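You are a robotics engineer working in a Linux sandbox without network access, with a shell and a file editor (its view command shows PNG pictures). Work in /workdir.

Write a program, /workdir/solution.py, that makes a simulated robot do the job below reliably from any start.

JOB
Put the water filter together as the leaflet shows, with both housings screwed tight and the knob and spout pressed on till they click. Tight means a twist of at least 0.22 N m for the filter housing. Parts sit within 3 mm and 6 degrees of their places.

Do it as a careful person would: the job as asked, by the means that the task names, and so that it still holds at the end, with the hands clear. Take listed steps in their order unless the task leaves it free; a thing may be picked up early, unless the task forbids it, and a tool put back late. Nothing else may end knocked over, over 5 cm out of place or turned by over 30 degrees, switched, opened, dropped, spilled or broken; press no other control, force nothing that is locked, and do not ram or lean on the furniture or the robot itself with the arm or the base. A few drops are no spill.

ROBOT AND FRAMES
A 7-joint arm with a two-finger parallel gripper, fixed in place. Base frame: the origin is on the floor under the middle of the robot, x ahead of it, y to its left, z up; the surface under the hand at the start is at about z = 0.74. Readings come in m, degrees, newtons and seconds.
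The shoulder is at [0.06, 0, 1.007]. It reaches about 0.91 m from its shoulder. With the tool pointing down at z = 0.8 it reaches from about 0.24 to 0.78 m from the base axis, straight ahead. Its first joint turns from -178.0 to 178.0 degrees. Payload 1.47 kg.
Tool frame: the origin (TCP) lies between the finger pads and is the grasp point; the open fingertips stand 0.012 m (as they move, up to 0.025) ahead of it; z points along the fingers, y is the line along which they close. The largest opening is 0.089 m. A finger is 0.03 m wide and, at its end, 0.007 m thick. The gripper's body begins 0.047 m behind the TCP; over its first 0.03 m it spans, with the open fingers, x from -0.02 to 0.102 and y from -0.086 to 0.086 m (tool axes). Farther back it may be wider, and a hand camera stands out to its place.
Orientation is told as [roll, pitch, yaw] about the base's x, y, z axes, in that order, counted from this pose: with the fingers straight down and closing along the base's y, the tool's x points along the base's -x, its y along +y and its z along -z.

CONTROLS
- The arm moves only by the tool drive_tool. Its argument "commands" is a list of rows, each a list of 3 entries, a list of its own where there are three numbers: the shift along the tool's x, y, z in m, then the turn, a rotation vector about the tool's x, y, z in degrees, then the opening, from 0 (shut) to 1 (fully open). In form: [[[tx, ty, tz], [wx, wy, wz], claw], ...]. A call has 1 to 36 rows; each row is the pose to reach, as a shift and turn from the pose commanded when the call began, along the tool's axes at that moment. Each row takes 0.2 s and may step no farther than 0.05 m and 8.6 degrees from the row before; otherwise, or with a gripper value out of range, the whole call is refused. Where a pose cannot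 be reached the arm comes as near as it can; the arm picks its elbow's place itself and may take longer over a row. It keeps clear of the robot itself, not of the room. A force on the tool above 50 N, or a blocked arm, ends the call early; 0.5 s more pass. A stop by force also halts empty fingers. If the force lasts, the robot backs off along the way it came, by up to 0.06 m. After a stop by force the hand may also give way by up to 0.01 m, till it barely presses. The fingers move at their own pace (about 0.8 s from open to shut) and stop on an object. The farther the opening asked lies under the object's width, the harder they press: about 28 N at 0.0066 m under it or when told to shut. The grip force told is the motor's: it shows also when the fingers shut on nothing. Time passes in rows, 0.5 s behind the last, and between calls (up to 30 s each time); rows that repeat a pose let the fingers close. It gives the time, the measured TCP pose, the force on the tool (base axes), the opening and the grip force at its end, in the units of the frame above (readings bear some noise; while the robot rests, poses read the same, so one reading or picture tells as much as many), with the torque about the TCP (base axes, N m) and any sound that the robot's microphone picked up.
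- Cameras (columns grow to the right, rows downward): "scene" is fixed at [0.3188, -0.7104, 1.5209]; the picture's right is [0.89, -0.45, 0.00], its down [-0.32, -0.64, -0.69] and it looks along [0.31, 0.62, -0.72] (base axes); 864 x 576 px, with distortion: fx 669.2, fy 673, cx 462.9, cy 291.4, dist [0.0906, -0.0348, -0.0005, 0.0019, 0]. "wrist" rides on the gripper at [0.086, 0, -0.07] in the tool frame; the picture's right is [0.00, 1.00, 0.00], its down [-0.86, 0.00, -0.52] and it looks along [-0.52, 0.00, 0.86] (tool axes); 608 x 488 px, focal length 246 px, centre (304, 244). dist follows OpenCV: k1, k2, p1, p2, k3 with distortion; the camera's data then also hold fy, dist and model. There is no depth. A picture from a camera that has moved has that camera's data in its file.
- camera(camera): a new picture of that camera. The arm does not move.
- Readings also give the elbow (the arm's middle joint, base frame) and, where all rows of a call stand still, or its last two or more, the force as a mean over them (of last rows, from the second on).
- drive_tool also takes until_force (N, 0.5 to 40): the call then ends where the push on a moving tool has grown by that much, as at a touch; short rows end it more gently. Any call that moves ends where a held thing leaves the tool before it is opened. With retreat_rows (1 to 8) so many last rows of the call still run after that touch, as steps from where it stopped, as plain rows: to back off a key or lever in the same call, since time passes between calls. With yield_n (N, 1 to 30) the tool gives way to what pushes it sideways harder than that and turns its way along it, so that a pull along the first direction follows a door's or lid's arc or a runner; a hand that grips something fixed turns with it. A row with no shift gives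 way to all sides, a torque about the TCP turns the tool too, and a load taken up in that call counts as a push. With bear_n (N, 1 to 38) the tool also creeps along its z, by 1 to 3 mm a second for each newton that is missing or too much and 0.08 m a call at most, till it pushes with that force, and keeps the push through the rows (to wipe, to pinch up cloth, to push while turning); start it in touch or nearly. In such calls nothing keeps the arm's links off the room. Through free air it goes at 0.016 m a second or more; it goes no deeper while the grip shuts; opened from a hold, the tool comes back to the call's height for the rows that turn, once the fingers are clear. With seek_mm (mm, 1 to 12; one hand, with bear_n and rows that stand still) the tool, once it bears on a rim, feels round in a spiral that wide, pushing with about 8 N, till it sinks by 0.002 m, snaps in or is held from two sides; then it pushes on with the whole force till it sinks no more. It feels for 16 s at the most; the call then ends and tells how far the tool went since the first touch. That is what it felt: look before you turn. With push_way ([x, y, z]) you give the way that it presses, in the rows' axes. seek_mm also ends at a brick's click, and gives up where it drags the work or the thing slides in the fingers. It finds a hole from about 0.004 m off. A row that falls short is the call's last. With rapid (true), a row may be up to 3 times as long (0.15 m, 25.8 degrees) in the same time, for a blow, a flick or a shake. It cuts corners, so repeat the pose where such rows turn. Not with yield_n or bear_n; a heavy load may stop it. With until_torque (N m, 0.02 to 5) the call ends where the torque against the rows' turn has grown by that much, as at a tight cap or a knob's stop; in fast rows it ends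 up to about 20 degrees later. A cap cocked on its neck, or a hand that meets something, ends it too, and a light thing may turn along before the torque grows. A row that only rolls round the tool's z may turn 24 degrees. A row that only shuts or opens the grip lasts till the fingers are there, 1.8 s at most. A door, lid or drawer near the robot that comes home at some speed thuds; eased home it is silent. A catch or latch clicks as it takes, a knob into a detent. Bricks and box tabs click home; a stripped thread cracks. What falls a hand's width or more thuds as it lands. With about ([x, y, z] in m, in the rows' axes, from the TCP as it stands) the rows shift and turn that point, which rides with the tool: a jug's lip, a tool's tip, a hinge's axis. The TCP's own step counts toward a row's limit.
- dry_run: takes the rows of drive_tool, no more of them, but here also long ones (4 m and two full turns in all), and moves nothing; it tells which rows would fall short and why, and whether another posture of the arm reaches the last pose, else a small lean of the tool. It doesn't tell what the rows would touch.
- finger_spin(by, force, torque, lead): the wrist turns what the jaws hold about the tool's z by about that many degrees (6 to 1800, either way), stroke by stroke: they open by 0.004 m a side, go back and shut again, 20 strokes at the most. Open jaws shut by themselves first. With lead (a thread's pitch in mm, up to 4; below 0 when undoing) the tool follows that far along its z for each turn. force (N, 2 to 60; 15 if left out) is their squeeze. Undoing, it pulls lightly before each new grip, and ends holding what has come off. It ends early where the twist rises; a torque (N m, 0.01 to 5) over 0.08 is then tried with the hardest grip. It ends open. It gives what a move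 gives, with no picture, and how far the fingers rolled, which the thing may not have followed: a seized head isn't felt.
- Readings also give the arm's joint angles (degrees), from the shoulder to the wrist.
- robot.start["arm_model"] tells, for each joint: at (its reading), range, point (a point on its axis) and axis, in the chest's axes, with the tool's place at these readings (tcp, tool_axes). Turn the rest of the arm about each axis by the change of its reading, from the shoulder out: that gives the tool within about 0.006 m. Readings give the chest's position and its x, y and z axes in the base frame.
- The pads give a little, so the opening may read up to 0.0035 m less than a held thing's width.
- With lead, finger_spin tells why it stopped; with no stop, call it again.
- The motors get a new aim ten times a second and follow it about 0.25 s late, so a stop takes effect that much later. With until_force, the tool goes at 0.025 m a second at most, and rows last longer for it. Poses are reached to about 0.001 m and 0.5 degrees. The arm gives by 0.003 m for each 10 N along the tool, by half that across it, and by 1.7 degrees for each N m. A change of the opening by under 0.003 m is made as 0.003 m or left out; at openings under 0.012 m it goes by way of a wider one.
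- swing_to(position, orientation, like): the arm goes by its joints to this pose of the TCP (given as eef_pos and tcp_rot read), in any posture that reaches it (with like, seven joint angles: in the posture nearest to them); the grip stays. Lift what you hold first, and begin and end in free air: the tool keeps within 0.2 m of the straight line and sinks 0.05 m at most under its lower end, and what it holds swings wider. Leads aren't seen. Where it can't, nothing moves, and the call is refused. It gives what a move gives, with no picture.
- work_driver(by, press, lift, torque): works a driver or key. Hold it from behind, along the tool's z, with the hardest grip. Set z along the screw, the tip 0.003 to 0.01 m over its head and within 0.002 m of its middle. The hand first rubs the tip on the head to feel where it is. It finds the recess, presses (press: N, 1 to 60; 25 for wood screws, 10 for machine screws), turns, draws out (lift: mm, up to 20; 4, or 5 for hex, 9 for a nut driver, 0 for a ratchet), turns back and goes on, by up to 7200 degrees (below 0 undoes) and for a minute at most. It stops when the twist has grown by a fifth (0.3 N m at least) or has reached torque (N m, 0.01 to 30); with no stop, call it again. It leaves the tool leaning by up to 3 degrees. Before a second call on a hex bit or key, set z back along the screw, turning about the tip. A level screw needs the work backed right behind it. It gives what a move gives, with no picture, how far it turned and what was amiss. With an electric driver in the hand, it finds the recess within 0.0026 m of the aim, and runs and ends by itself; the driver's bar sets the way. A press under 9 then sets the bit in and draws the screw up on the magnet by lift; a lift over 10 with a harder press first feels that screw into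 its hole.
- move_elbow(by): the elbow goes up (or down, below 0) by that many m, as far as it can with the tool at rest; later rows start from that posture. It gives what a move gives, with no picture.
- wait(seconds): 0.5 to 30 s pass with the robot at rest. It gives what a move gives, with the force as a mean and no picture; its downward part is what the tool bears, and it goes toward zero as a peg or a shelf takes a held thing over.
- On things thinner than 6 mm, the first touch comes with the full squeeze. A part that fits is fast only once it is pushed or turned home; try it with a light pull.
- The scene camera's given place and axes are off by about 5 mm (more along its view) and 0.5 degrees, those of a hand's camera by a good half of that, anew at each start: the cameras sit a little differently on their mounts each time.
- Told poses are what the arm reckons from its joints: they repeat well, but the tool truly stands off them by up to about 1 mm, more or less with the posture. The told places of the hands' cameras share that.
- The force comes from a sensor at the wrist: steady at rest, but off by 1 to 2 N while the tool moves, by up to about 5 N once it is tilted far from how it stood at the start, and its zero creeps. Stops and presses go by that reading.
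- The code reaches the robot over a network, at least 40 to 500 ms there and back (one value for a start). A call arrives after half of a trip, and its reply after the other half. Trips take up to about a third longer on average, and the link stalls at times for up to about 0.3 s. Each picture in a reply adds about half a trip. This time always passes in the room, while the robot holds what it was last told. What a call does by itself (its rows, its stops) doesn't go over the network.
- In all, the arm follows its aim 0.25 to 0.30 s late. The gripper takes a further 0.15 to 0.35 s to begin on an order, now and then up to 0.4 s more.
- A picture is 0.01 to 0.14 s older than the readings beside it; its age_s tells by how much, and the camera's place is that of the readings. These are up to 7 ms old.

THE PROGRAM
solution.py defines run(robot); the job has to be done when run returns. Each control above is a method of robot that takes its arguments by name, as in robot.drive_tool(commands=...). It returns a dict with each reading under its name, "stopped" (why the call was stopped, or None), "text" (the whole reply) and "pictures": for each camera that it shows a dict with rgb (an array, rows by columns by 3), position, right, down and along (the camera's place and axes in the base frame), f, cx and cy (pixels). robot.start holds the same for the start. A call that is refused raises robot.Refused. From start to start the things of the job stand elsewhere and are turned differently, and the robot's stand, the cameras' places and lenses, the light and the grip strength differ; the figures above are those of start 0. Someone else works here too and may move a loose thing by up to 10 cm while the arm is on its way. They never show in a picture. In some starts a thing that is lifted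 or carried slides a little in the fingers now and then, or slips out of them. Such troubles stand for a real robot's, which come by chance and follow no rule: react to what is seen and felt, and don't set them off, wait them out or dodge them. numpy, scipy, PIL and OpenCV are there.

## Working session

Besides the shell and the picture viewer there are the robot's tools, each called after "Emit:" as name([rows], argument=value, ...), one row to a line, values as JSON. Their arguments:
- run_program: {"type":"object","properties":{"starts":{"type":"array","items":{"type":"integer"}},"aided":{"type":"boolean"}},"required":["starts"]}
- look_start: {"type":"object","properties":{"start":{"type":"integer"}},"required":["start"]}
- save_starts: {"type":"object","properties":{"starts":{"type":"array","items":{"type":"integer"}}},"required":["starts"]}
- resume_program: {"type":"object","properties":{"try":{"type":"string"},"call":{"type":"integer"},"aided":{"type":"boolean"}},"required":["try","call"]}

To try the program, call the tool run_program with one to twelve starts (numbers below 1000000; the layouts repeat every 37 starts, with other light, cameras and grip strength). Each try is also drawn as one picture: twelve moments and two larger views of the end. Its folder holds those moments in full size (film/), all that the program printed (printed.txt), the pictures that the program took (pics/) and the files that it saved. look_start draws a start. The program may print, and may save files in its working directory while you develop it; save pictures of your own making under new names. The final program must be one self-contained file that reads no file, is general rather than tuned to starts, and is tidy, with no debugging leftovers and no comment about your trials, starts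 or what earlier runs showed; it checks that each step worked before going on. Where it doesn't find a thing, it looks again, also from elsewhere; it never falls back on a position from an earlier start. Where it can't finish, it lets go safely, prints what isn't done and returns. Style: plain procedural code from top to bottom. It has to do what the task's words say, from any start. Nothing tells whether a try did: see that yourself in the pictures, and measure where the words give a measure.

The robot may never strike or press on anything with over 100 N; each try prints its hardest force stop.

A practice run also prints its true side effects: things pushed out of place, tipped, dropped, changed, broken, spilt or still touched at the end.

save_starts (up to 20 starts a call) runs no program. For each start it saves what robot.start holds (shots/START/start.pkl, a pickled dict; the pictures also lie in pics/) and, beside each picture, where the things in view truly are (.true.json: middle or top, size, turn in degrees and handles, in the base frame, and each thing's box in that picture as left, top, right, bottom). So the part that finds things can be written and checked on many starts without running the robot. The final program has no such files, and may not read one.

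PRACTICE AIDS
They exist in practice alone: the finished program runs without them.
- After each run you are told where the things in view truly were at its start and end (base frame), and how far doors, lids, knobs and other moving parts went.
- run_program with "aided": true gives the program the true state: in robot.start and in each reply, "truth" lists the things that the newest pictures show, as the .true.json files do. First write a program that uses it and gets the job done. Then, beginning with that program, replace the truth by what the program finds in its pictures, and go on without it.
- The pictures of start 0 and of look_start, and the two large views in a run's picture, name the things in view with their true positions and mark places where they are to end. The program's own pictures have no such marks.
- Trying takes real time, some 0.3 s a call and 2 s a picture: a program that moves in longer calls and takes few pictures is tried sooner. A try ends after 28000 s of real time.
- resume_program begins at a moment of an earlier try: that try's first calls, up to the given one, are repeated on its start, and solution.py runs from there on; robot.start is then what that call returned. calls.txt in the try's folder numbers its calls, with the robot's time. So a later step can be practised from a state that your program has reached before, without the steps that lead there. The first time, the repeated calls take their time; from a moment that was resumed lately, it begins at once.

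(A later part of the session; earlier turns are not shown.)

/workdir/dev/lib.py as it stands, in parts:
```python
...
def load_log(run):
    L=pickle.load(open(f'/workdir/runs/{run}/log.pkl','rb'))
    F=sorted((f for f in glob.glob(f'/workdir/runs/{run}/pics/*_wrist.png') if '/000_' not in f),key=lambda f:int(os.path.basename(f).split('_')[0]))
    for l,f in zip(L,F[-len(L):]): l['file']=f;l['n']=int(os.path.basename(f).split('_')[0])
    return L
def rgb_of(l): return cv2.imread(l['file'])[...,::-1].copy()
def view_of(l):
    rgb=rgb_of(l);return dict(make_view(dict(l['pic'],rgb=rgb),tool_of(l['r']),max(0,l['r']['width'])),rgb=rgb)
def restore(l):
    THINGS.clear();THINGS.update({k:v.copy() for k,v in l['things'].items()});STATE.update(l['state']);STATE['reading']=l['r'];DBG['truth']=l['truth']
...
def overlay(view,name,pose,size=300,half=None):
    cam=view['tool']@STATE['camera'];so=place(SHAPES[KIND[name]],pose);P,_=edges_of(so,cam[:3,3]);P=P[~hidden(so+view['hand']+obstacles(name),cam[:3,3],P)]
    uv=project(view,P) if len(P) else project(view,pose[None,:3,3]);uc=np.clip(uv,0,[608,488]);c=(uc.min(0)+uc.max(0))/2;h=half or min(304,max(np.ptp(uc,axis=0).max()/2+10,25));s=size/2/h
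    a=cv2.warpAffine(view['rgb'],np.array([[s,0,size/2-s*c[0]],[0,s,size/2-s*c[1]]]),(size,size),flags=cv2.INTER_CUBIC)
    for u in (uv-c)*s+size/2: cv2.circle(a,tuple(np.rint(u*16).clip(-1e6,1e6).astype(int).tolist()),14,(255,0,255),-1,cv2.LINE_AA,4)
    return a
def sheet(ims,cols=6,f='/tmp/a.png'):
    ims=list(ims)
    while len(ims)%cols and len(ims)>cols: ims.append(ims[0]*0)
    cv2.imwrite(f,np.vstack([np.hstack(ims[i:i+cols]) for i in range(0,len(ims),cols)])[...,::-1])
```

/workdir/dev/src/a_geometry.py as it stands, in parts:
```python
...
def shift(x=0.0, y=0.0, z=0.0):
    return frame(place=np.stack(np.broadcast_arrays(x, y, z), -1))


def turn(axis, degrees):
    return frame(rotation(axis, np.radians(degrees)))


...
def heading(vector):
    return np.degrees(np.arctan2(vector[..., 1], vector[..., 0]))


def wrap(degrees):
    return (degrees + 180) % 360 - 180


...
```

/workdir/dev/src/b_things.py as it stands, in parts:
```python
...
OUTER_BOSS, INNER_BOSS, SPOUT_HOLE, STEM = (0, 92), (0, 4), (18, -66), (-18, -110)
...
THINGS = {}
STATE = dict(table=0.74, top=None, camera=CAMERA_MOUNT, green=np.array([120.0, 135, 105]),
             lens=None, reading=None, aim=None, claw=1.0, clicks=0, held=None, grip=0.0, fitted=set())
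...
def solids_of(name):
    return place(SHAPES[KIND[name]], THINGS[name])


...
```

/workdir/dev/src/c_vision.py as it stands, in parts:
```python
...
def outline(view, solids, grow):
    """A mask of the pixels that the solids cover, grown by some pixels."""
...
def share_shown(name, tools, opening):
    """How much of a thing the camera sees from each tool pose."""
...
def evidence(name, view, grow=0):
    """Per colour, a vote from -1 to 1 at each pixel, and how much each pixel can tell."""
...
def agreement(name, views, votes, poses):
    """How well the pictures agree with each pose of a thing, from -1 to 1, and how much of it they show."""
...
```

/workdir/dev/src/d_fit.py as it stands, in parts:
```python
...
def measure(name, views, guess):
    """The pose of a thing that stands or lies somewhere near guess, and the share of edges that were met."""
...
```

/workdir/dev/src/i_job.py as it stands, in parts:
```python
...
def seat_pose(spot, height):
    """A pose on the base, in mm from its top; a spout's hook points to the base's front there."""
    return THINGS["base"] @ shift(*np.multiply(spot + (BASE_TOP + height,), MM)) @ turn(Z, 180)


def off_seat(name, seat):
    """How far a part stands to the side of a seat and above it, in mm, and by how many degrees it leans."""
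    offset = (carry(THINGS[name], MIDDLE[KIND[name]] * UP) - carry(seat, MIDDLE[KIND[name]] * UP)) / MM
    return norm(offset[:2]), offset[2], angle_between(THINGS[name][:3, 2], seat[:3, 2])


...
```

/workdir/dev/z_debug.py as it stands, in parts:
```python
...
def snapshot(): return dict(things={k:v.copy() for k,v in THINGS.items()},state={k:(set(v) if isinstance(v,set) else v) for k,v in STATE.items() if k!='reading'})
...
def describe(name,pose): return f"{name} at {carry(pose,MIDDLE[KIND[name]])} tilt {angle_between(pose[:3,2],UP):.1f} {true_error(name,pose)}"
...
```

```bash
cd /workdir; head -c 15000 runs/017_start0/printed.txt | cut -c1-170
```

```text
[50] survey 27s missing [] base [ 0.6399 -0.1     0.7397] -0.0
[59] inspect 1s first ring at [ 0.5897 -0.3449  0.7537] tilt 0.0 err [-0.3  0.1 -0.3] true tilt 0 yaw -90.0
[59] plan first ring seat=True 0s cost 1.15 w 0.011/0.022 lean 0 tcp [ 0.     22.4    27.8465] tilt 0 yz -0.00 xz -0.00 spare 0.092
[67]     drive_tool stopped in row 9: dF was aske  z=0.7771 F=[-0.3, 0.0, 0.8] w=0.022
[70] picked met 0.83 w 0.0108 dz -1.5
[72] hold met 0.76 w 0.0108 d [-0.5 -0.1  0.1  0.3  0.2 -0. ] err [ 0.2 -0.4  0.1] true tilt 0 yaw -89.0
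[72] place seat=True 0s tilt 0 yz 0.01 xz -0.00 spare 0.129
[77] hold met 0.77 w 0.0108 d [-0.  -0.1  0.  -0.3 -0.4  0. ] err [ 0.5 -0.9  0. ] true tilt 0 yaw -89.0
[80]     drive_tool stopped in row 20: dF was ask  z=0.819 F=[-0.5, -0.1, 0.5] w=0.0108
[80] lowered [-0.1  0.2 -2.6] F [-0.5, -0.1, 0.5]
[90] inspect 1s first ring at [ 0.6397 -0.0079  0.7697] tilt 0.0 err [-0.3  0.1 -0.3] true tilt 0 yaw -85.0
[90]   is_at True [ 0.4 -0.   0. ] 
[90]   is_at True [ 0.4 -0.   0. ] 
[90] ===== ring True t=151
[101] inspect 1s second ring at [ 0.5899 -0.4347  0.7537] tilt 0.0 err [-0.1  0.3 -0.3] true tilt 0 yaw -90.0
[101] plan second ring seat=True 0s cost 1.14 w 0.011/0.022 lean 0 tcp [ 0.     22.4    27.8465] tilt 0 yz 0.00 xz 0.00 spare 0.041
[110]     drive_tool stopped in row 8: dF was aske  z=0.777 F=[-0.2, 0.2, 1.0] w=0.0216
[113] picked met 0.78 w 0.0108 dz -1.4
[115] hold met 0.79 w 0.0108 d [-0.3 -0.2  0.2  0.1 -0.4 -0. ] err [ 0.4 -0.3 -0.7] true tilt 0 yaw -91.0
[115] place seat=True 0s tilt 0 yz 0.00 xz 0.01 spare 0.121
[121] hold met 0.77 w 0.0108 d [ 0.  -0.1  0.  -0.1 -0.3 -0. ] err [ 0.2 -0.4 -0.2] true tilt 1 yaw -91.0
[124]     drive_tool stopped in row 20: dF was ask  z=0.8191 F=[-0.6, 0.1, 0.6] w=0.0108
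[124] lowered [-0.1  0.4 -2.7] F [-0.6, 0.1, 0.6]
[134] inspect 1s second ring at [ 0.6403 -0.0962  0.7697] tilt 0.0 err [ 0.3 -0.2 -0.3] true tilt 0 yaw -95.0
[134]   is_at True [ 0.4 -0.   0. ] 
[134]   is_at True [ 0.4 -0.   0. ] 
[134] ===== ring True t=221
[143] inspect 1s white cartridge at [ 0.515  -0.017   0.7872] tilt 0.0 err [-0.  -0.   0.2] true tilt 0 yaw 167.0
[143] plan white cartridge seat=True 3s cost 0.01 w 0.038/0.054 lean 0 tcp [ 0.      0.     70.0413] tilt 0 yz 0.00 xz 0.00 spare 0.264
[154] picked met 0.82 w 0.0367 dz -0.2
[156] hold met 0.64 w 0.0367 d [ 0.2 -0.   0.1 -0.1  0.1  0. ] err [-0.2  0.6 -0.5] true tilt 0 yaw 166.0
[156] place seat=True 0s tilt 0 yz -0.00 xz -0.00 spare 0.135
[160] hold met 0.68 w 0.0367 d [-0.  0.  0.  0.  0. -0.] err [-0.2 -0.4 -0.2] true tilt 0 yaw 166.0
[164]     drive_tool stopped in row 21: dF was ask  z=0.8518 F=[-0.3, -0.1, 0.7] w=0.0367
[164] lowered [ 0.7  0.2 -0.3] F [-0.3, -0.1, 0.7]
[177] inspect 1s white cartridge at [ 0.6401 -0.0076  0.8293] tilt 0.1 err [ 0.1  0.4 -0.7] true tilt 0 yaw 166.0
[177]   is_at True [ 0.5 -0.4  0.1] 
[177]   is_at True [ 0.5 -0.4  0.1] 
[177] ===== white cartridge True t=284
[187]   track: lost rack
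[187] inspect 1s black cartridge at [ 0.8024 -0.0445  0.7872] tilt 0.0 err [-0.6  0.5  0.2] true tilt 0 yaw 32.0
[187] plan black cartridge seat=True 1s cost 0.20 w 0.038/0.054 lean 30 tcp [ 4.0206  0.     55.4639] tilt 30 yz 0.00 xz 0.50 spare 0.057
[195] picked met 0.70 w 0.0374 dz 0.5
[197] hold met 0.78 w 0.0374 d [ 0.8 -0.1 -1.2 -0.1  0.1 -0.1] err [-0.8  0.8 -0.4] true tilt 0 yaw 32.0
[197] place seat=True 0s tilt 30 yz -0.00 xz 0.50 spare 0.251
[202] hold met 0.79 w 0.0374 d [-0.  0.  0.  0. -0.  0.] err [ 0.1  0.2 -0.1] true tilt 0 yaw 82.0
[206]     drive_tool stopped in row 21: dF was ask  z=0.8361 F=[0.0, -0.5, 0.8] w=0.0374
[206] lowered [-0.   0.5 -0.5] F [0.0, -0.5, 0.8]
[219] inspect 1s black cartridge at [ 0.6397 -0.0952  0.8291] tilt 0.3 err [-0.3 -0.2 -0.9] true tilt 0 yaw 82.0
[219]   is_at True [ 0.8 -0.6  0.2] 
[219]   is_at True [ 0.8 -0.6  0.2] 
[219] ===== black cartridge True t=343
[230]   track: lost first housing
[230] inspect 2s second housing at [0.766  0.1131 0.7676] tilt 90.0 err [ 0.5 -0.2 -0.4] true tilt 90 yaw 89.0
[230] plan second housing seat=True 1s cost 0.96 w 0.056/0.072 lean 60 tcp [12.6197  0.     76.536 ] tilt 30 yz 0.00 xz -0.50 spare 0.065
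[240] picked met 0.61 w 0.0562 dz -0.2
[242] hold met 0.46 w 0.0562 d [ 0.1 -0.1  0.3 -0.1  0.6 -0.1] err [ 0.9  1.7 -0.7] true tilt 90 yaw 154.0
[242] place seat=True 0s tilt 59 yz -0.00 xz 0.86 spare 0.100
[247] hold met 0.55 w 0.0562 d [0.1 0.  0.4 0.  0.7 0. ] err [-0.1 -0.7 -1.7] true tilt 1 yaw 90.0
[251]     drive_tool stopped in row 20: dF was ask  z=0.8556 F=[0.3, 0.2, 0.8] w=0.0562
[251] lowered [ 0.  -0.9 -1.8] F [0.3, 0.2, 0.8]
[265] inspect 2s second housing at [ 0.6399 -0.0082  0.8425] tilt 0.1 err [-0.3 -0.2 -1.9] true tilt 0 yaw 90.0
[265]   is_at True [0.2 7.4 0. ] 
[273]     finger_spin  {'fingers rolled': 540.0} z=0.9161 F=[0.3, -0.1, 0.3] w=0.0479
[274]     finger_spin  {'fingers rolled': 540.0} z=0.9119 F=[0.0, -0.1, 0.4] w=0.0479
[275]     finger_spin the twist at the wrist rose to the torque asked for {'fingers rolled': 1.0} z=0.912 F=[0.1, -0.2, 0.3] w=0.0475
[287] inspect 2s second housing at [ 0.6401 -0.008   0.8338] tilt 0.3 err [-0.1 -0.  -1.6] true tilt 0 yaw 92.0
[287]   is_at True [ 0.1 -1.3  0.2] 
[287] ===== housing True t=544
[287] find_missing first housing ['rack', 'first housing']
[308] inspect 5s first housing at [0.5347 0.1742 0.7676] tilt 90.0 err [ 0.4 -0.2 -0.4] true tilt 90 yaw -22.0
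[308] plan first housing seat=True 1s cost 0.93 w 0.056/0.072 lean 80 tcp [ 5.4873  0.     57.9676] tilt 10 yz 0.00 xz -0.17 spare 0.244
[319] picked met 0.61 w 0.0554 dz 0.1
[321] hold met 0.55 w 0.0554 d [-0.2 -0.1  0.2  0.1  0.2  0.3] err [ 1.6 -0.9 -0.8] true tilt 90 yaw 77.0
[321] place seat=True 0s tilt 80 yz 0.01 xz 0.98 spare 0.092
[327] hold met 0.53 w 0.0554 d [-0.1  0.1 -0.4 -0.  -0.2 -0.1] err [-0.4  0.1 -1.7] true tilt 0 yaw -105.0
[331]     drive_tool stopped in row 19: dF was ask  z=0.8377 F=[0.3, -0.3, -2.0] w=0.0554
[331] lowered [ 0.  -0.1 -1.2] F [0.3, -0.3, -2.0]
[347] inspect 2s first housing at [ 0.6403 -0.0959  0.8427] tilt 0.1 err [ 0.1  0.1 -1.7] true tilt 0 yaw -105.0
[347]   is_at True [0.3 7.6 0.1] 
[353]     finger_spin  {'fingers rolled': 540.0} z=0.9174 F=[0.4, 0.4, 0.2] w=0.0479
[354]     finger_spin the twist at the wrist rose to the torque asked for {'fingers rolled': 520.0} z=0.9133 F=[0.1, 0.2, 0.6] w=0.0479
[366] inspect 2s first housing at [ 0.64   -0.0964  0.834 ] tilt 0.3 err [-0.1 -0.4 -1.3] true tilt 0 yaw -102.0
[366]   is_at True [ 0.4 -1.   0.2] 
[366] ===== housing True t=747
[377] inspect 1s knob at [ 0.736  -0.2076  0.7497] tilt 0.0 err [-0.   0.4 -0.3] true tilt 0 yaw 24.0
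[377] plan knob seat=True 1s cost 1.26 w 0.030/0.046 lean 0 tcp [ 0.      0.     32.6297] tilt 0 yz 0.00 xz 0.00 spare 0.016
[387] picked met 0.59 w 0.0299 dz -0.4
[389] hold met 0.60 w 0.0299 d [ 0.7 -0.   0.9 -0.  -3.4 -0. ] err [ 0.7 -0.6 -1.3] true tilt 0 yaw 24.0
[389] place seat=True 0s tilt 3 yz 0.00 xz 0.06 spare 0.106
[393] hold met 0.56 w 0.0299 d [ 1.8 -0.  -0.1 -0.  -3.3 -0. ] err [-0.2  0.2 -1.2] true tilt 4 yaw 29.0
[396]     drive_tool stopped in row 24: dF was ask  z=0.8026 F=[0.0, 0.2, 0.9] w=0.0299
[396] lowered [ 0.7 -0.3  0.3] F [0.0, 0.2, 0.9]
[410] inspect 1s knob at [ 0.6218 -0.2101  0.7777] tilt 0.0 err [-0.2 -0.1 -2.3] true tilt 0 yaw 28.0
[410]   is_at True [0.2 0.1 0. ] 
[419]     drive_tool stopped in row 11: dF was ask  z=0.8159 F=[0.0, 0.2, 0.8] w=0.0
[426]     drive_tool  {'heard': 'snap'} z=0.8145 F=[0.3, 0.2, 30.1] w=0.0
[429] press True [(28, [-0.0, -0.0, 28.0]), (32, [0.0, 0.0, 30.0]), (10, [2.0, -1.0, 12.0]), (2, [-0.0, -0.0, 5.0])]
[439] inspect 1s knob at [ 0.6215 -0.2099  0.7777] tilt 0.0 err [-0.5  0.1 -0.3] true tilt 0 yaw 28.0
[439]   is_at True [0.3 0.1 0. ] 
[439] ===== knob True t=859
[450]   track: lost rack
[450] inspect 1s spout at [ 0.7722 -0.0815  0.7504] tilt 92.7 err [ 0.3 -0.7 -0.3] true tilt 94 yaw -67.0
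[450] plan spout seat=True 1s cost 2.25 w 0.009/0.025 lean 80 tcp [ 0.     19.0499 78.6202] tilt 14 yz 0.08 xz -0.22 spare 0.015
[459] picked met 0.58 w 0.0086 dz -1.3
[461] hold met 0.50 w 0.0086 d [-0.5  0.2 -0.8  0.1 -0.7  0.4] err [-0.1 -1.9  0.8] true tilt 94 yaw -76.0
[461] place seat=True 0s tilt 81 yz 0.01 xz 0.99 spare 0.098
[467] hold met 0.46 w 0.0086 d [-0.6 -0.2  3.4 -0.  -2.9 -0.2] err [ 1.   1.7 -0.4] true tilt 1 yaw -117.0
[471]     drive_tool stopped in row 21: dF was ask  z=0.833 F=[0.5, -0.3, 1.2] w=0.0086
[471] lowered [-0.1 -0.1 -0.9] F [0.5, -0.3, 1.2]
[484] find_missing spout ['rack', 'spout']
[512]     REFUSED swing_to it found no way there; nothing moved
spout: it found no way there; nothing moved
[513] find_missing spout ['spout']
[540]     REFUSED swing_to it found no way there; nothing moved
spout: it found no way there; nothing moved
[541] find_missing spout ['spout']
[564] inspect 2s spout at [ 0.6626 -0.1109  0.7453] tilt 91.5 err [ 28.6  44.8 -87.2] true tilt 0 yaw -117.0
[564] plan spout seat=True 1s None
[564] plan spout seat=False 2s None
spout: no grip can be found
[575] inspect 2s spout at [ 0.6634 -0.1094  0.7468] tilt 91.1 err [ 29.4  46.4 -85.7] true tilt 0 yaw -117.0
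[575] plan spout seat=True 1s None
[575] plan spout seat=False 2s None
spout: no grip can be found
[579]     swing_to the force on the tool passed its limit at 51 N (the readings are from   z=0.9098 F=[0.8, -0.1, 3.0] w=0.0889
spout: the force on the tool passed its limit at 51 N (the readings are from after the stop); the commanded pose is now the measured one
[591]   track: lost rack
[591] inspect 1s spout at [ 0.6634 -0.1085  0.7489] tilt 93.1 err [ 31.4  55.3 -83.5] true tilt 0 yaw -95.0
[591] plan spout seat=True 1s None
[591] plan spout seat=False 2s None
spout: no grip can be found
[596]     swing_to the force on the tool passed its limit at 50 N (the readings are from  {'heard': 'snap'} z=0.9052 F=[0.7, -1.1, 4.0] w=0.0893
spout: the force on the tool passed its limit at 50 N (the readings are from after the stop); the commanded pose is now the measured one
[625] inspect 2s spout at [ 0.6314 -0.163   0.8323] tilt 0.5 err [-0.7  0.5  1.7] true tilt 0 yaw -96.0
[625]   is_at True [0.5 2.3 0.5] -5.9
spout: no way to the part
[640] inspect 1s spout at [ 0.6313 -0.1624  0.8315] tilt 0.7 err [-0.7  0.9  0.9] true tilt 0 yaw -96.0
[640]   is_at True [0.5 1.4 0.7] -8.3
[661] inspect 1s spout at [ 0.6312 -0.1629  0.8314] tilt 0.7 err [-0.9  0.6  0.8] true tilt 0 yaw -96.0
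[670] inspect 1s spout at [ 0.6314 -0.1639  0.8316] tilt 0.8 err [-0.7 -0.2  1.1] true tilt 0 yaw -96.0
[670]   is_at True [0.3 1.8 0.8] -4.2
[690] inspect 1s spout at [ 0.6314 -0.1632  0.8309] tilt 0.4 err [-0.6  0.3  0.4] true tilt 0 yaw -96.0
[699] inspect 1s spout at [ 0.6311 -0.1634  0.8318] tilt 0.8 err [-0.9  0.2  1.3] true tilt 0 yaw -96.0
[699]   is_at True [0.6 1.9 0.8] -5.4
[718] inspect 1s spout at [ 0.6314 -0.1626  0.8312] tilt 0.8 err [-0.7  0.8  0.7] true tilt 0 yaw -96.0
[718] ===== spout False t=1264
not done: spout
cpu 92 pics 124
```

View /workdir/runs/017_start5/film.png

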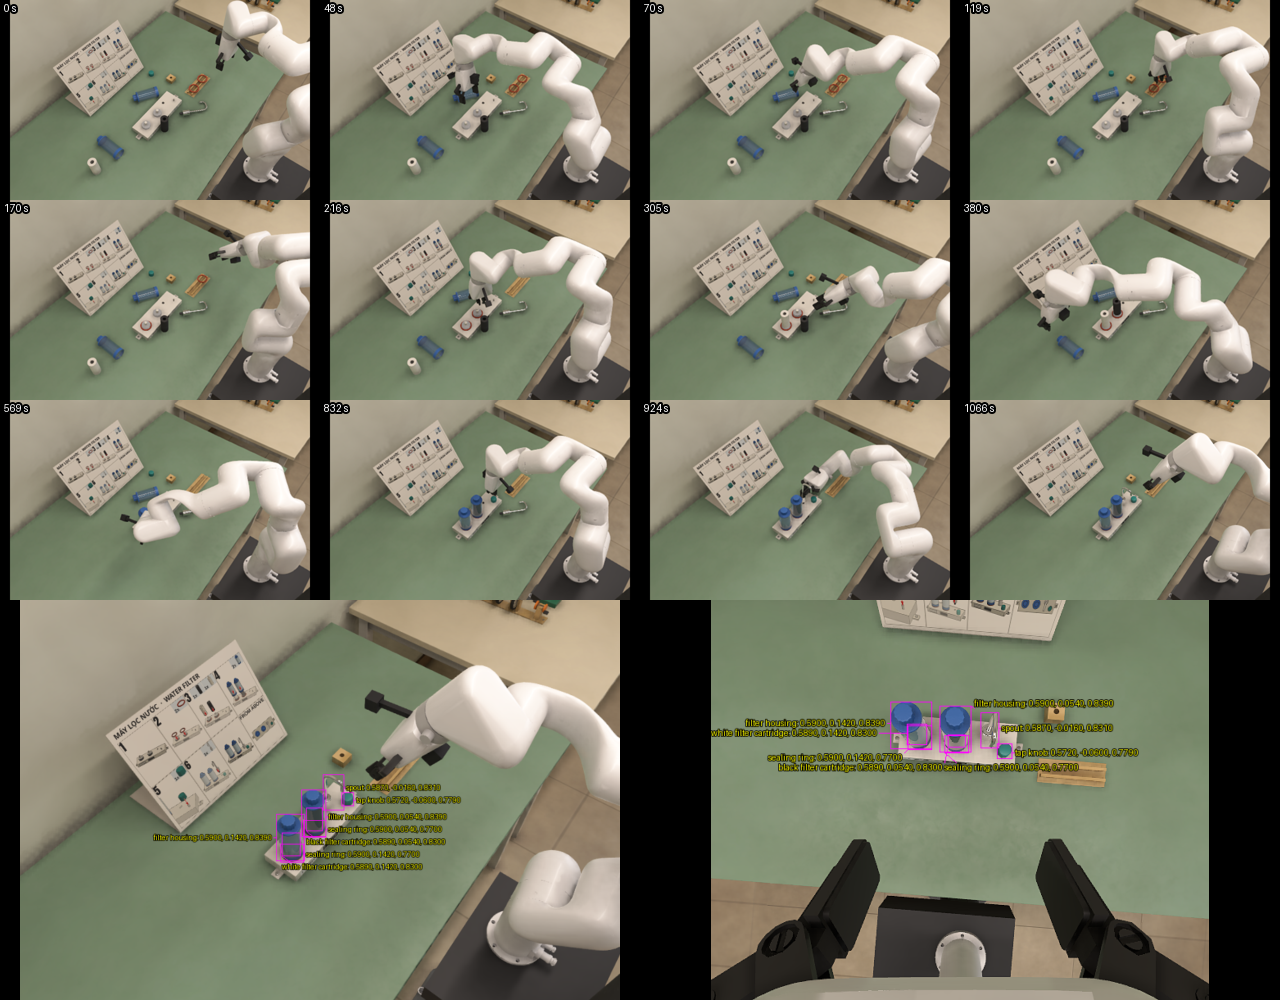

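```bash
cd /workdir; cat > /tmp/t4.py <<'E'
exec(open('/workdir/dev/lib.py').read())
L=load_log('017_start0');ims=[]
for c,n in ((187,'rack'),(230,'first housing'),(450,'rack'),(484,'spout')):
    ls=[l for l in L if l['call']<=c][-2:];restore(ls[0])
    for l in ls:
        v=view_of(l);sh=share_shown(n,v['tool'][None],v['opening'])[0]
        print(c,n,l['call'],sh,agreement(n,[v],[evidence(n,v,1)],THINGS[n]),describe(n,THINGS[n]),STATE['green'])
        a=v['rgb'].copy();cv2.drawContours(a,cv2.findContours(outline(v,solids_of(n),2).astype(np.uint8),cv2.RETR_LIST,cv2.CHAIN_APPROX_NONE)[0],-1,(255,0,255),1);ims.append(cv2.resize(a,(456,366),interpolation=cv2.INTER_AREA))
sheet(ims,4)
E
python3 /tmp/t4.py
```

```text
187 rack 183 0.0 (np.float32(0.0), array(0., dtype=float32)) rack at [ 0.5896 -0.3895  0.7445] tilt 0.0  [ 98.0959 114.7684  88.0301]
187 rack 187 1.0 (np.float32(-0.021034285), array(1., dtype=float32)) rack at [ 0.5896 -0.3895  0.7445] tilt 0.0  [104.1727 120.9388  94.4879]
230 first housing 226 1.0 (np.float32(0.20728876), array(0.9185, dtype=float32)) first housing at [0.5354 0.1747 0.7676] tilt 90.0 err [ 1.1  0.2 -0.4] true tilt 90 yaw -22.0 [115.2581 134.759  104.4013]
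230 first housing 230 0.07142857142857142 (np.float32(-0.04085603), array(0.1593, dtype=float32)) first housing at [0.5354 0.1747 0.7676] tilt 90.0 err [ 1.1  0.2 -0.4] true tilt 90 yaw -22.0 [103.8892 120.5462  93.8409]
450 rack 446 0.0 (np.float32(0.0), array(0., dtype=float32)) rack at [ 0.5905 -0.3903  0.7446] tilt 0.0  [102.1975 118.9116  92.6101]
450 rack 450 1.0 (np.float32(-0.09289714), array(1., dtype=float32)) rack at [ 0.5905 -0.3903  0.7446] tilt 0.0  [112.7401 131.3372 102.5108]
484 spout 478 0.8571428571428571 (np.float32(0.22222222), array(0.0857, dtype=float32)) spout at [ 0.6351 -0.1529  0.8313] tilt 0.1 err [ 0.4  0.6 -0.3] true tilt 0 yaw -117.0 [114.8173 134.0393 103.6759]
484 spout 484 0.8571428571428571 (np.float32(0.13873687), array(0.5286, dtype=float32)) spout at [ 0.6351 -0.1529  0.8313] tilt 0.1 err [ 0.4  0.6 -0.3] true tilt 0 yaw -117.0 [117.81   138.0982 106.5657]
```

View /tmp/a.png

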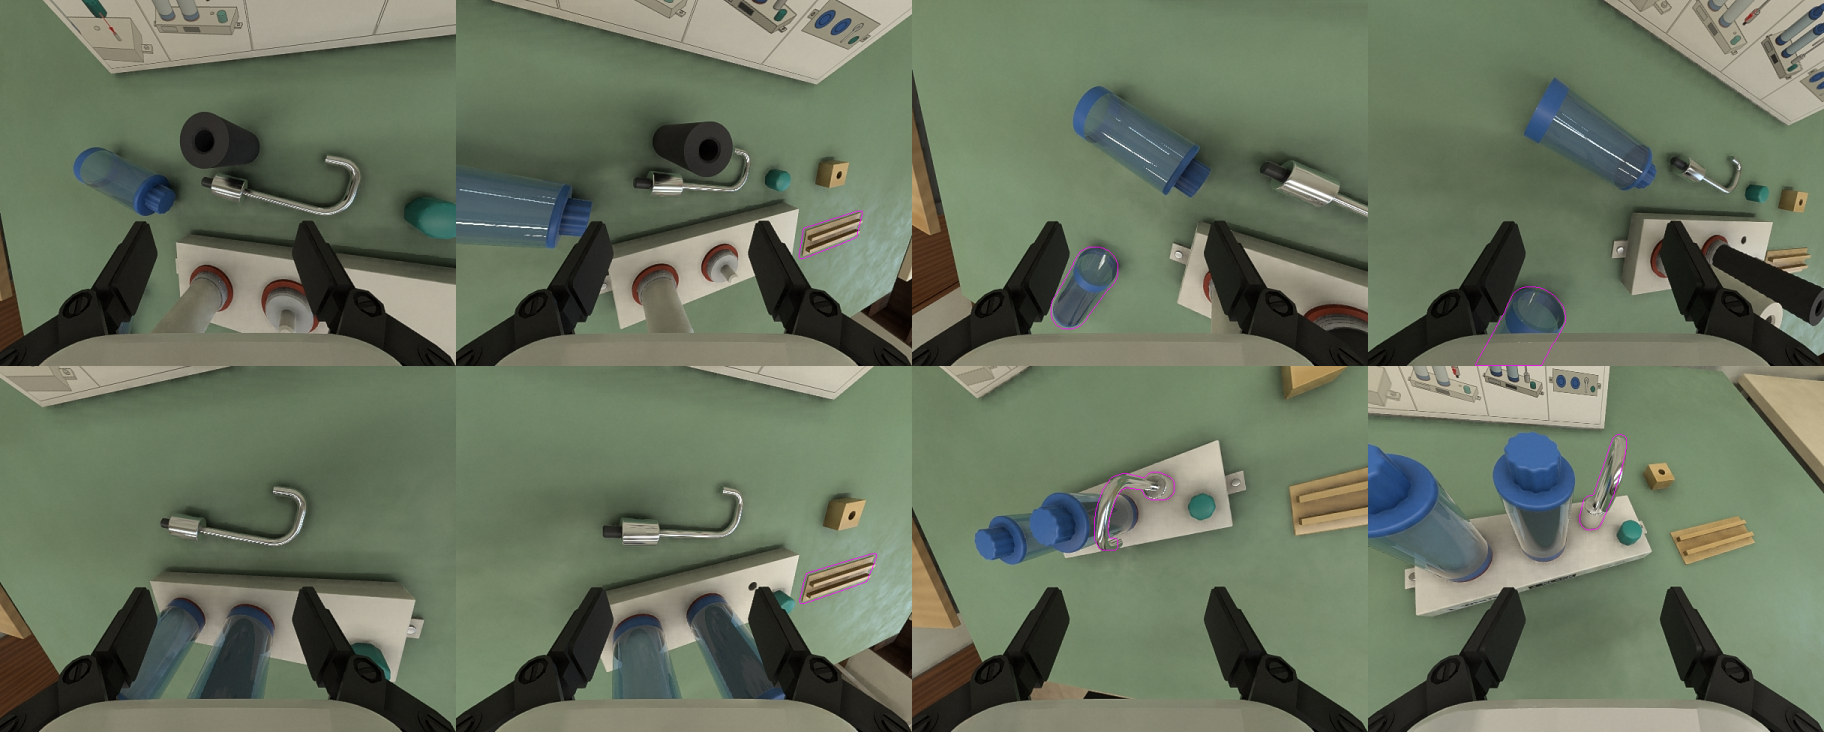

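```bash
cd /workdir; cat > /tmp/t5.py <<'E'
exec(open('/workdir/dev/lib.py').read())
L=load_log('017_start5')
for l in L[:62]: print(l['call'],round(l['r']['time_s']),l['ctx'][0][:6],np.round(l['r']['joint angles']).astype(int).tolist(),end=' | ')
E
python3 /tmp/t5.py; grep -n "hold\|lowered\|picked\|track\|spin\|^[a-z]" runs/017_start5/printed.txt | cut -c1-130 | head -48
```

```text
3 5 survey [-43, -35, -4, 131, -3, 52, 3] | 6 8 survey [-16, -34, 0, 131, 0, 52, 0] | 9 11 survey [16, -34, 0, 131, 0, 52, 0] | 12 14 survey [46, -34, 1, 131, 1, 52, -1] | 15 26 survey [5, 16, 1, 114, 11, 51, -10] | 19 33 survey [3, 22, 6, 108, -1, 47, -152] | 24 43 survey [32, 59, -8, 56, -22, 95, 141] | 30 55 survey [-29, 34, 8, 102, 49, 73, -152] | 34 61 survey [-6, 16, 0, 119, 11, 48, -11] | 38 66 survey [-8, 17, 3, 120, 21, 33, 130] | 44 76 survey [4, 15, -4, 123, -22, 32, -102] | 49 83 survey [-19, 30, 6, 98, 28, 67, 64] | 55 104 inspec [-8, 9, -6, 136, -45, 31, 44] | 59 109 inspec [-21, 7, -8, 142, 71, 25, -68] | 65 118 pick [-46, 19, 22, 116, -10, 46, -168] | 73 130 check_ [-45, 22, 21, 116, -11, 44, -168] | 78 136 check_ [8, 20, 5, 111, -2, 49, -135] | 87 152 inspec [8, 15, 2, 113, 12, 54, -10] | 92 157 inspec [33, 12, 0, 130, -62, 46, 60] | 97 163 inspec [-22, 12, -5, 136, -82, 20, 78] | 103 172 inspec [-56, 18, 9, 129, 66, 41, -66] | 109 182 pick [-12, 27, -24, 105, 14, 51, 168] | 117 195 check_ [-12, 29, -24, 106, 15, 48, 167] | 123 206 check_ [1, 18, 3, 115, -2, 48, -145] | 132 222 inspec [8, 14, -6, 114, 8, 55, -7] | 138 229 inspec [-19, 13, 1, 154, -47, -34, -40] | 145 238 inspec [21, 29, 13, 107, 42, 23, -39] | 150 244 inspec [58, 31, -14, 109, -84, 26, 80] | 155 251 pick [51, 46, -5, 76, -32, 50, 86] | 161 260 check_ [48, 50, -6, 72, -31, 50, 83] | 166 265 check_ [24, 11,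 -4, 124, -45, 32, 86] | 176 282 inspec [29, 8, -4, 119, -25, 52, 23] | 181 287 inspec [14, -4, -5, 143, 61, 23, -56] | 186 293 inspec [12, 3, 1, 127, -2, 53, 2] | 192 300 inspec [-26, -6, 16, 155, 85, 42, -88] | 199 310 pick [-47, 12, 59, 126, -14, 48, -169] | 205 320 check_ [-44, 16, 57, 126, -18, 46, -166] | 211 332 check_ [17, 16, -12, 109, 4, 56, 168] | 221 350 inspec [7, 12, 0, 108, -3, 63, 3] | 227 356 inspec [-40, -2, 28, 143, 77, 42, -74] | 233 364 inspec [12, 26, 9, 108, 38, 33, -36] | 239 372 inspec [55, 35, -5, 127, 56, -38, -42] | 246 382 pick [30, 49, -1, 67, 1, 64, 30] | 252 391 check_ [30, 50, -1, 69, 1, 61, 30] | 258 402 check_ [98, 96, -83, 151, 7, -54, 92] | 271 430 inspec [47, 6, -3, 156, 61, -43, -41] | 277 438 inspec [46, 41, -7, 75, -34, 93, 86] | 294 563 inspec [18, -10, -9, 145, 54, 22, -50] | 299 569 inspec [43, 7, -7, 121, -45, 58, 42] | 302 573 find_m [49, -34, -1, 130, -2, 53, 2] | 305 576 find_m [15, -34, 1, 130, 0, 53, 0] | 308 578 find_m [-16, -34, 0, 130, 0, 53, 0] | 311 581 find_m [-48, -34, -1, 130, -1, 53, 1] | 315 588 inspec [-12, 19, 7, 121, 58, 23, -54] | 320 594 inspec [12, 29, -4, 98, -25, 49, 22] | 325 602 pick [-1, 43, 1, 78, -1, 60, -58] | 331 612 check_ [-2, 44, 1, 78, -1, 57, -58] | 337 620 check_ [-7, 19, -15, 128, 99, 89, -146] | 350 644 inspec [-6, 14, -3, 103, 23, 71, -50] | 356 651 inspec [-23, 1, 35, 171, 10, -47, -6] | 373 758 inspec [18, -6, 0, 136, -40, 40, 38] | 377 762 inspec [-3, -7, -11, 144, 71, 41, -70] | 2:[59]   track: lost second housing
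6:[71] picked met 0.83 w 0.0108 dz -1.0
7:[73] hold met 0.65 w 0.0108 d [-0.4  0.5  0.3 -0.  -0.4 -0. ] err [ 0.6 -0.8 -0.7] true tilt 0 yaw -89.0
9:[78] hold met 0.67 w 0.0108 d [-0.  -0.2  0.2 -0.4  0.  -0. ] err [ 0.6 -0.2 -1. ] true tilt 0 yaw -89.0
11:[81] lowered [-0.2  0.4 -3.2] F [0.1, 0.1, 0.8]
19:[115] picked met 0.80 w 0.0108 dz -0.9
20:[117] hold met 0.67 w 0.0108 d [-0.6  0.3  0.4 -0.4 -0.  -0. ] err [ 0.  -0.5 -0.5] true tilt 0 yaw -91.0
22:[123] hold met 0.68 w 0.0108 d [-0.   0.1  0.1  0.1 -0.3 -0. ] err [ 1.2 -0.6 -0.7] true tilt 0 yaw -91.0
24:[126] lowered [-0.2  0.4 -3.2] F [-0.3, 0.0, 1.2]
29:[150]   track: lost knob
32:[159] picked met 0.76 w 0.0379 dz -0.5
33:[161] hold met 0.69 w 0.0379 d [ 0.1  0.4 -0.3  0.2  0.2  0.1] err [ 0.4 -0.8  0.6] true tilt 0 yaw -48.0
35:[166] hold met 0.69 w 0.0379 d [ 0.1 -0.   0.   0.   0.2  0. ] err [-0.  -0.6  0. ] true tilt 0 yaw -58.0
37:[170] lowered [0.8 0.3 0.2] F [0.1, 0.9, 0.3]
44:[203] picked met 0.74 w 0.0372 dz 0.2
45:[205] hold met 0.47 w 0.0372 d [-1.1  0.1  0.3 -0.  -0.1 -0. ] err [ 1.2 -0.4 -0.9] true tilt 0 yaw -128.0
47:[211] hold met 0.49 w 0.0372 d [-0.4  0.   0.2 -0.1  0.1 -0. ] err [ 1.3  0.4 -0.7] true tilt 0 yaw -123.0
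49:[215] lowered [ 0.8  0.2 -0.9] F [-0.1, 0.3, 0.6]
56:[250] picked met 0.53 w 0.0556 dz -0.1
57:[252] hold met 0.11 w 0.0556 d [ 0.  -0.2 -0.6  0.   0.9  0.1] err [-0.2 -0.4  0.8] true tilt 90 yaw 66.0
59:[258] hold met 0.19 w 0.0556 d [-0.   0.1  0.5 -0.  -0.8  0.1] err [ 0.6 -0.3 -0.1] true tilt 1 yaw 180.0
61:[262] lowered [-0.6  1.   1.5] F [0.6, 3.8, 1.1]
64:[284]     finger_spin  {'fingers rolled': 540.0} z=0.918 F=[0.0, 0.1, 0.3] w=0.0475
65:[285]     finger_spin  {'fingers rolled': 540.0} z=0.914 F=[-0.1, 0.2, 0.2] w=0.0475
66:[286]     finger_spin the twist at the wrist rose to the torque asked for {'fingers rolled': 1.0} z=0.914 F=[0.1, 0.3, 0.0] w=0
73:[329] picked met 0.57 w 0.0556 dz 0.6
74:[331] hold met 0.12 w 0.0556 d [-0.7  0.3 -0.3 -0.   0.1 -0.1] err [-0.2 -1.5 -0.1] true tilt 90 yaw 138.0
76:[337] hold met 0.12 w 0.0556 d [-0.3 -0.   0.3  0.  -0.1 -0.1] err [ 0.2 -0.2 -1.1] true tilt 0 yaw -120.0
78:[341] lowered [ 0.3  0.5 -0.6] F [0.6, 3.1, 4.5]
81:[364]     finger_spin  {'fingers rolled': 540.0} z=0.9176 F=[-0.3, 0.0, 0.0] w=0.048
82:[365]     finger_spin the twist at the wrist rose to the torque asked for {'fingers rolled': 511.0} z=0.9131 F=[-0.3, 0.1, 0.1]
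88:[397] picked met 0.58 w 0.0295 dz -0.0
89:[399] hold met 0.74 w 0.0295 d [-0.4  0.2  2.   0.  -0.1  0. ] err [-0.2 -0.9 -3.1] true tilt 0 yaw 158.0
91:[404] hold met 0.71 w 0.0295 d [-0.2  0.  -0.1  0.   0.5  0. ] err [-0.2 -0.5 -2.6] true tilt 0 yaw 163.0
93:[407] lowered [ 0.3 -0.1  6.4] F [0.3, 1.3, 1.3]
104:[471] picked met 0.65 w 0.0089 dz 0.4
105:[473] hold met 0.35 w 0.0089 d [ 0.   0.2  0.   0.  -1.4  0.1] err [ 0.  -0.4 -0.6] true tilt 94 yaw -92.0
107:[479] hold met 0.24 w 0.0089 d [ 0.9 -0.3  1.1  0.  -3.  -0.2] err [-0.9  1.6  1. ] true tilt 1 yaw -94.0
114:[503] lowered [-0.2 -0.5  1.3] F [1.8, 2.7, 0.1]
115:[515]   track: moved 5.0 block at [ 0.6749 -0.1804  0.7518] tilt 0.0 
118:[536]   track: moved 6.0 block at [ 0.6804 -0.1802  0.7518] tilt 0.0 
127:[578]   track: moved 5.0 block at [ 0.6757 -0.1803  0.7518] tilt 0.0 
130:[588]   track: moved 5.0 block at [ 0.6808 -0.1803  0.7518] tilt 0.0 
134:cpu 68 pics 89
```

```bash
cd /workdir; sed -n 92,101p runs/017_start5/printed.txt | cut -c1-150; cat > /tmp/t6.py <<'E'
exec(open('/workdir/dev/lib.py').read())
ims=[]
for run in sys.argv[1:]:
  L=load_log(run)
  for l in [l for l in L if l['ctx'][0]=='check_hold'][1::2]:
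    restore(l);v=view_of(l);n,h=STATE['held']
    if n in('second ring','first housing'): continue
    ims.append(overlay(v,n,v['tool']@h,300))
sheet(ims,6)
E
python3 /tmp/t6.py 017_start0 017_start5
```

```text
[407]     drive_tool stopped in row 19: dF was ask  z=0.8124 F=[0.3, 1.3, 1.3] w=0.0295
[407] lowered [ 0.3 -0.1  6.4] F [0.3, 1.3, 1.3]
[419] inspect 1s knob at [ 0.5721 -0.0602  0.7778] tilt 0.0 err [ 0.1 -0.2 -2.2] true tilt 0 yaw 164.0
[419]   is_at True [ 0.4 -0.   0. ] 
[428]     drive_tool stopped in row 10: dF was ask  z=0.8164 F=[-0.2, 0.3, 0.8] w=0.0
[433]     drive_tool  {'heard': 'snap'} z=0.8148 F=[-0.9, 0.3, 22.3] w=0.0
[436] press True [(20, [0.0, 1.0, 19.0]), (24, [-1.0, 0.0, 23.0]), (10, [1.0, -0.0, 11.0]), (2, [1.0, -0.0, 3.0])]
[448] inspect 1s knob at [ 0.5721 -0.0604  0.7778] tilt 0.0 err [ 0.1 -0.4 -0.2] true tilt 0 yaw 164.0
[448]   is_at True [ 0.3 -0.   0. ] 
[448] ===== knob True t=866Traceback (most recent call last):
  File "/tmp/t6.py", line 5, in <module>
    for l in [l for l in L if l['ctx'][0]=='check_hold'][1::2]:
                              ~~~~~~~~^^^
TypeError: 'NoneType' object is not subscriptable
```

View /tmp/a.png

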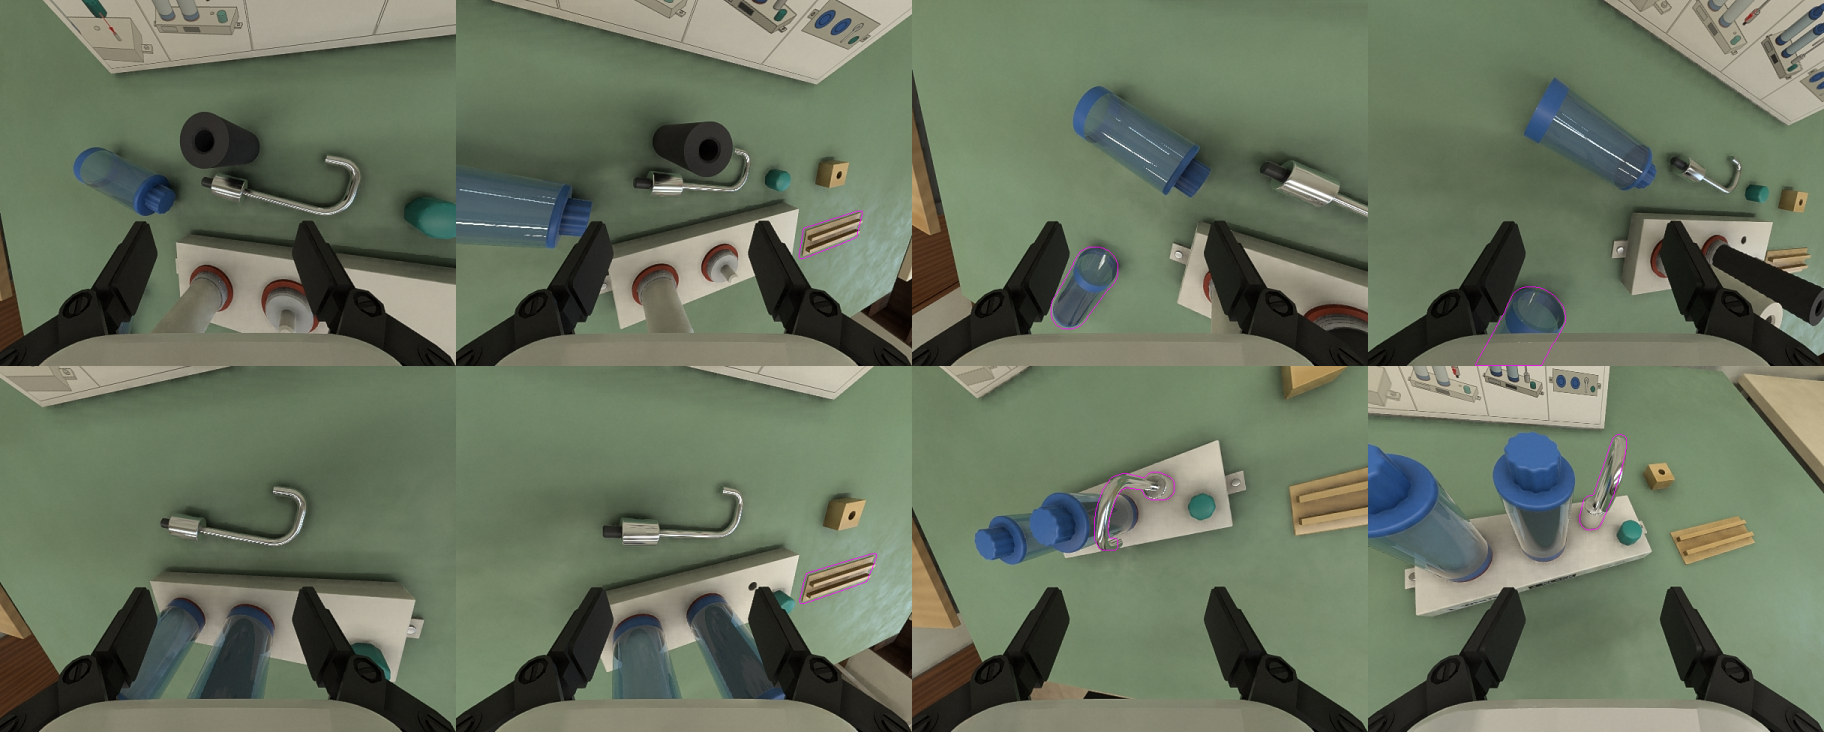

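```bash
cd /workdir; sed -i "s/    return L\$/    for l in L: l['ctx']=l.get('ctx') or ('',)\n    return L/" dev/lib.py; cp /tmp/t6.py dev/t_hold.py; python3 dev/t_hold.py 017_start0 017_start5 && echo ok
```

```text
ok
```

View /tmp/a.png

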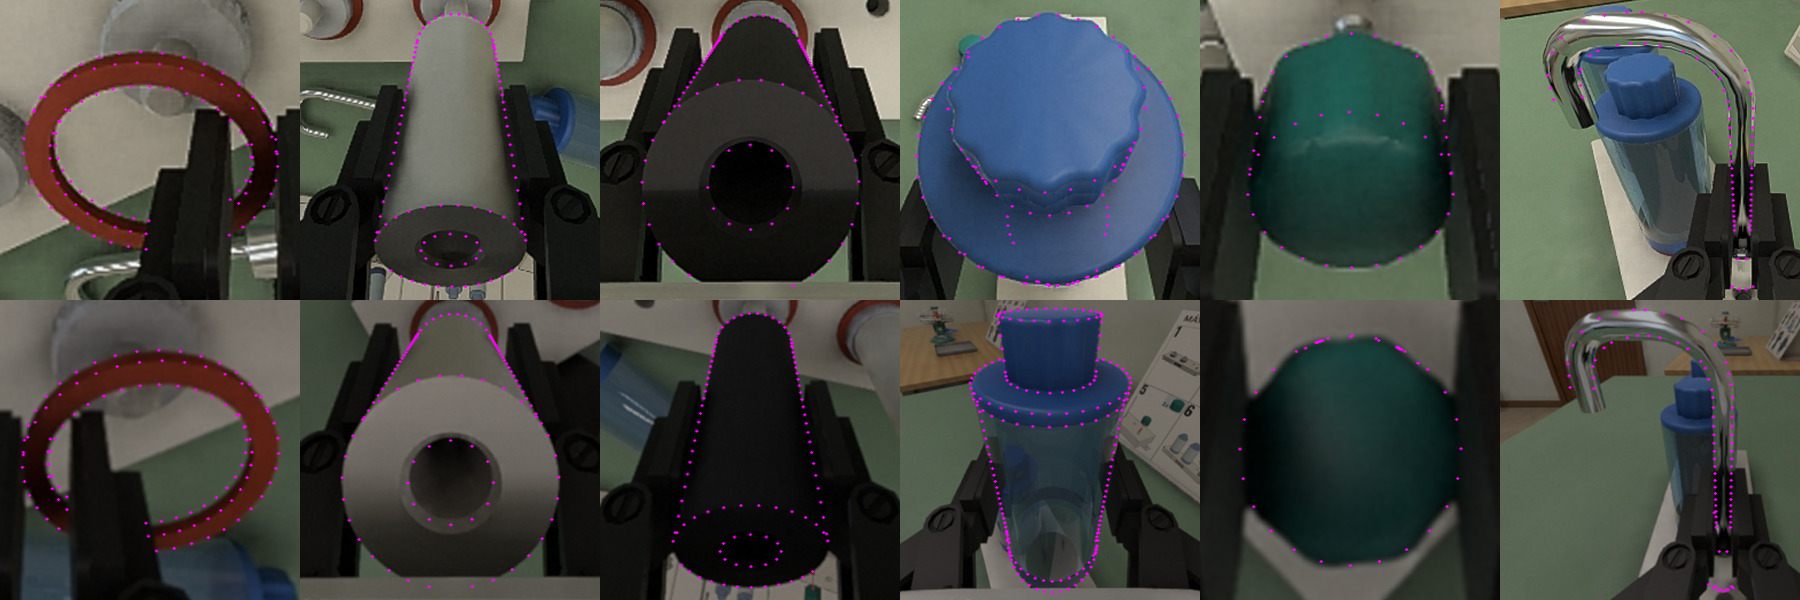

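```bash
cd /workdir; cat > /tmp/t7.py <<'E'
exec(open('/workdir/dev/lib.py').read())
ims=[]
import itertools
S=[]
for run,c0 in (('017_start0',471),('017_start5',503)):
    L=load_log(run);restore(L[-1]);ls=[l for l in L if l['call']>c0 and l['ctx'][:2]==('inspect','spout')]
    for a,b in zip(ls[::2],ls[1::2]):
        t=[t for t in a['truth']+b['truth'] if t['name']=='spout'];t2=[t for t in b['truth'] if t['name']=='spout']
        if t and t2 and t[0]['yaw']==t2[0]['yaw']: S.append((snapshot(),[view_of(a),view_of(b)],t[0]))
def test(tag,show=False):
    R=[]
    for s,V,t in S:
        THINGS.clear();THINGS.update(s['things']);STATE.update(s['state']);DBG['truth']=[t]
        T=seat_pose(SPOUT_HOLE,-15.5+(t['centre'][2]-0.8305)*1e3)@turn(Z,t['yaw']+90);THINGS['spout']=T
        P,met=measure('spout',V,T@turn(Z,2));R.append([met,wrap(heading(P[:3,0])-heading(T[:3,0])),*off_seat('spout',P),measure('spout',V,T@turn(Z,40)@shift(0.02))[1],agreement('spout',V,[evidence('spout',v) for v in V],P)[0]])
        if show: ims.extend(overlay(v,'spout',P) for v in V)
    R=np.array(R);print(tag,'met',R[:,0].round(2),'yaw',R[:,1].round(1),'z',R[:,3].round(1),'false met',R[:,5].round(2),'sc',R[:,6].round(2),sep='\n  ')
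test('now',True);sheet(ims[:24])
E
python3 /tmp/t7.py
```

```text
now
  met
  [0.53 0.59 0.58 0.55 0.56 0.63 0.57 0.64 0.58 0.62 0.57 0.62 0.48 0.48 0.49 0.5  0.49 0.45]
  yaw
  [ 0.  -0.1  1.  -2.   0.3 -1.7 -0.  -2.2  1.8  0.2 -0.6 -1.8 -2.5 -1.1  0.6 -0.5  1.5  0.6]
  z
  [-0.7  0.1 -1.  -0.4 -1.2 -1.2 -0.2 -0.6 -1.2 -2.1  0.2 -0.2 -1.7 -2.4 -2.4 -2.3 -0.5 -1.2]
  false met
  [0.19 0.13 0.21 0.27 0.18 0.2  0.08 0.18 0.21 0.2  0.15 0.13 0.09 0.22 0.11 0.2  0.12 0.14]
  sc
  [0.07 0.52 0.33 0.4  0.36 0.46 0.59 0.41 0.52 0.28 0.54 0.26 0.34 0.39 0.42 0.47 0.21 0.52]
```

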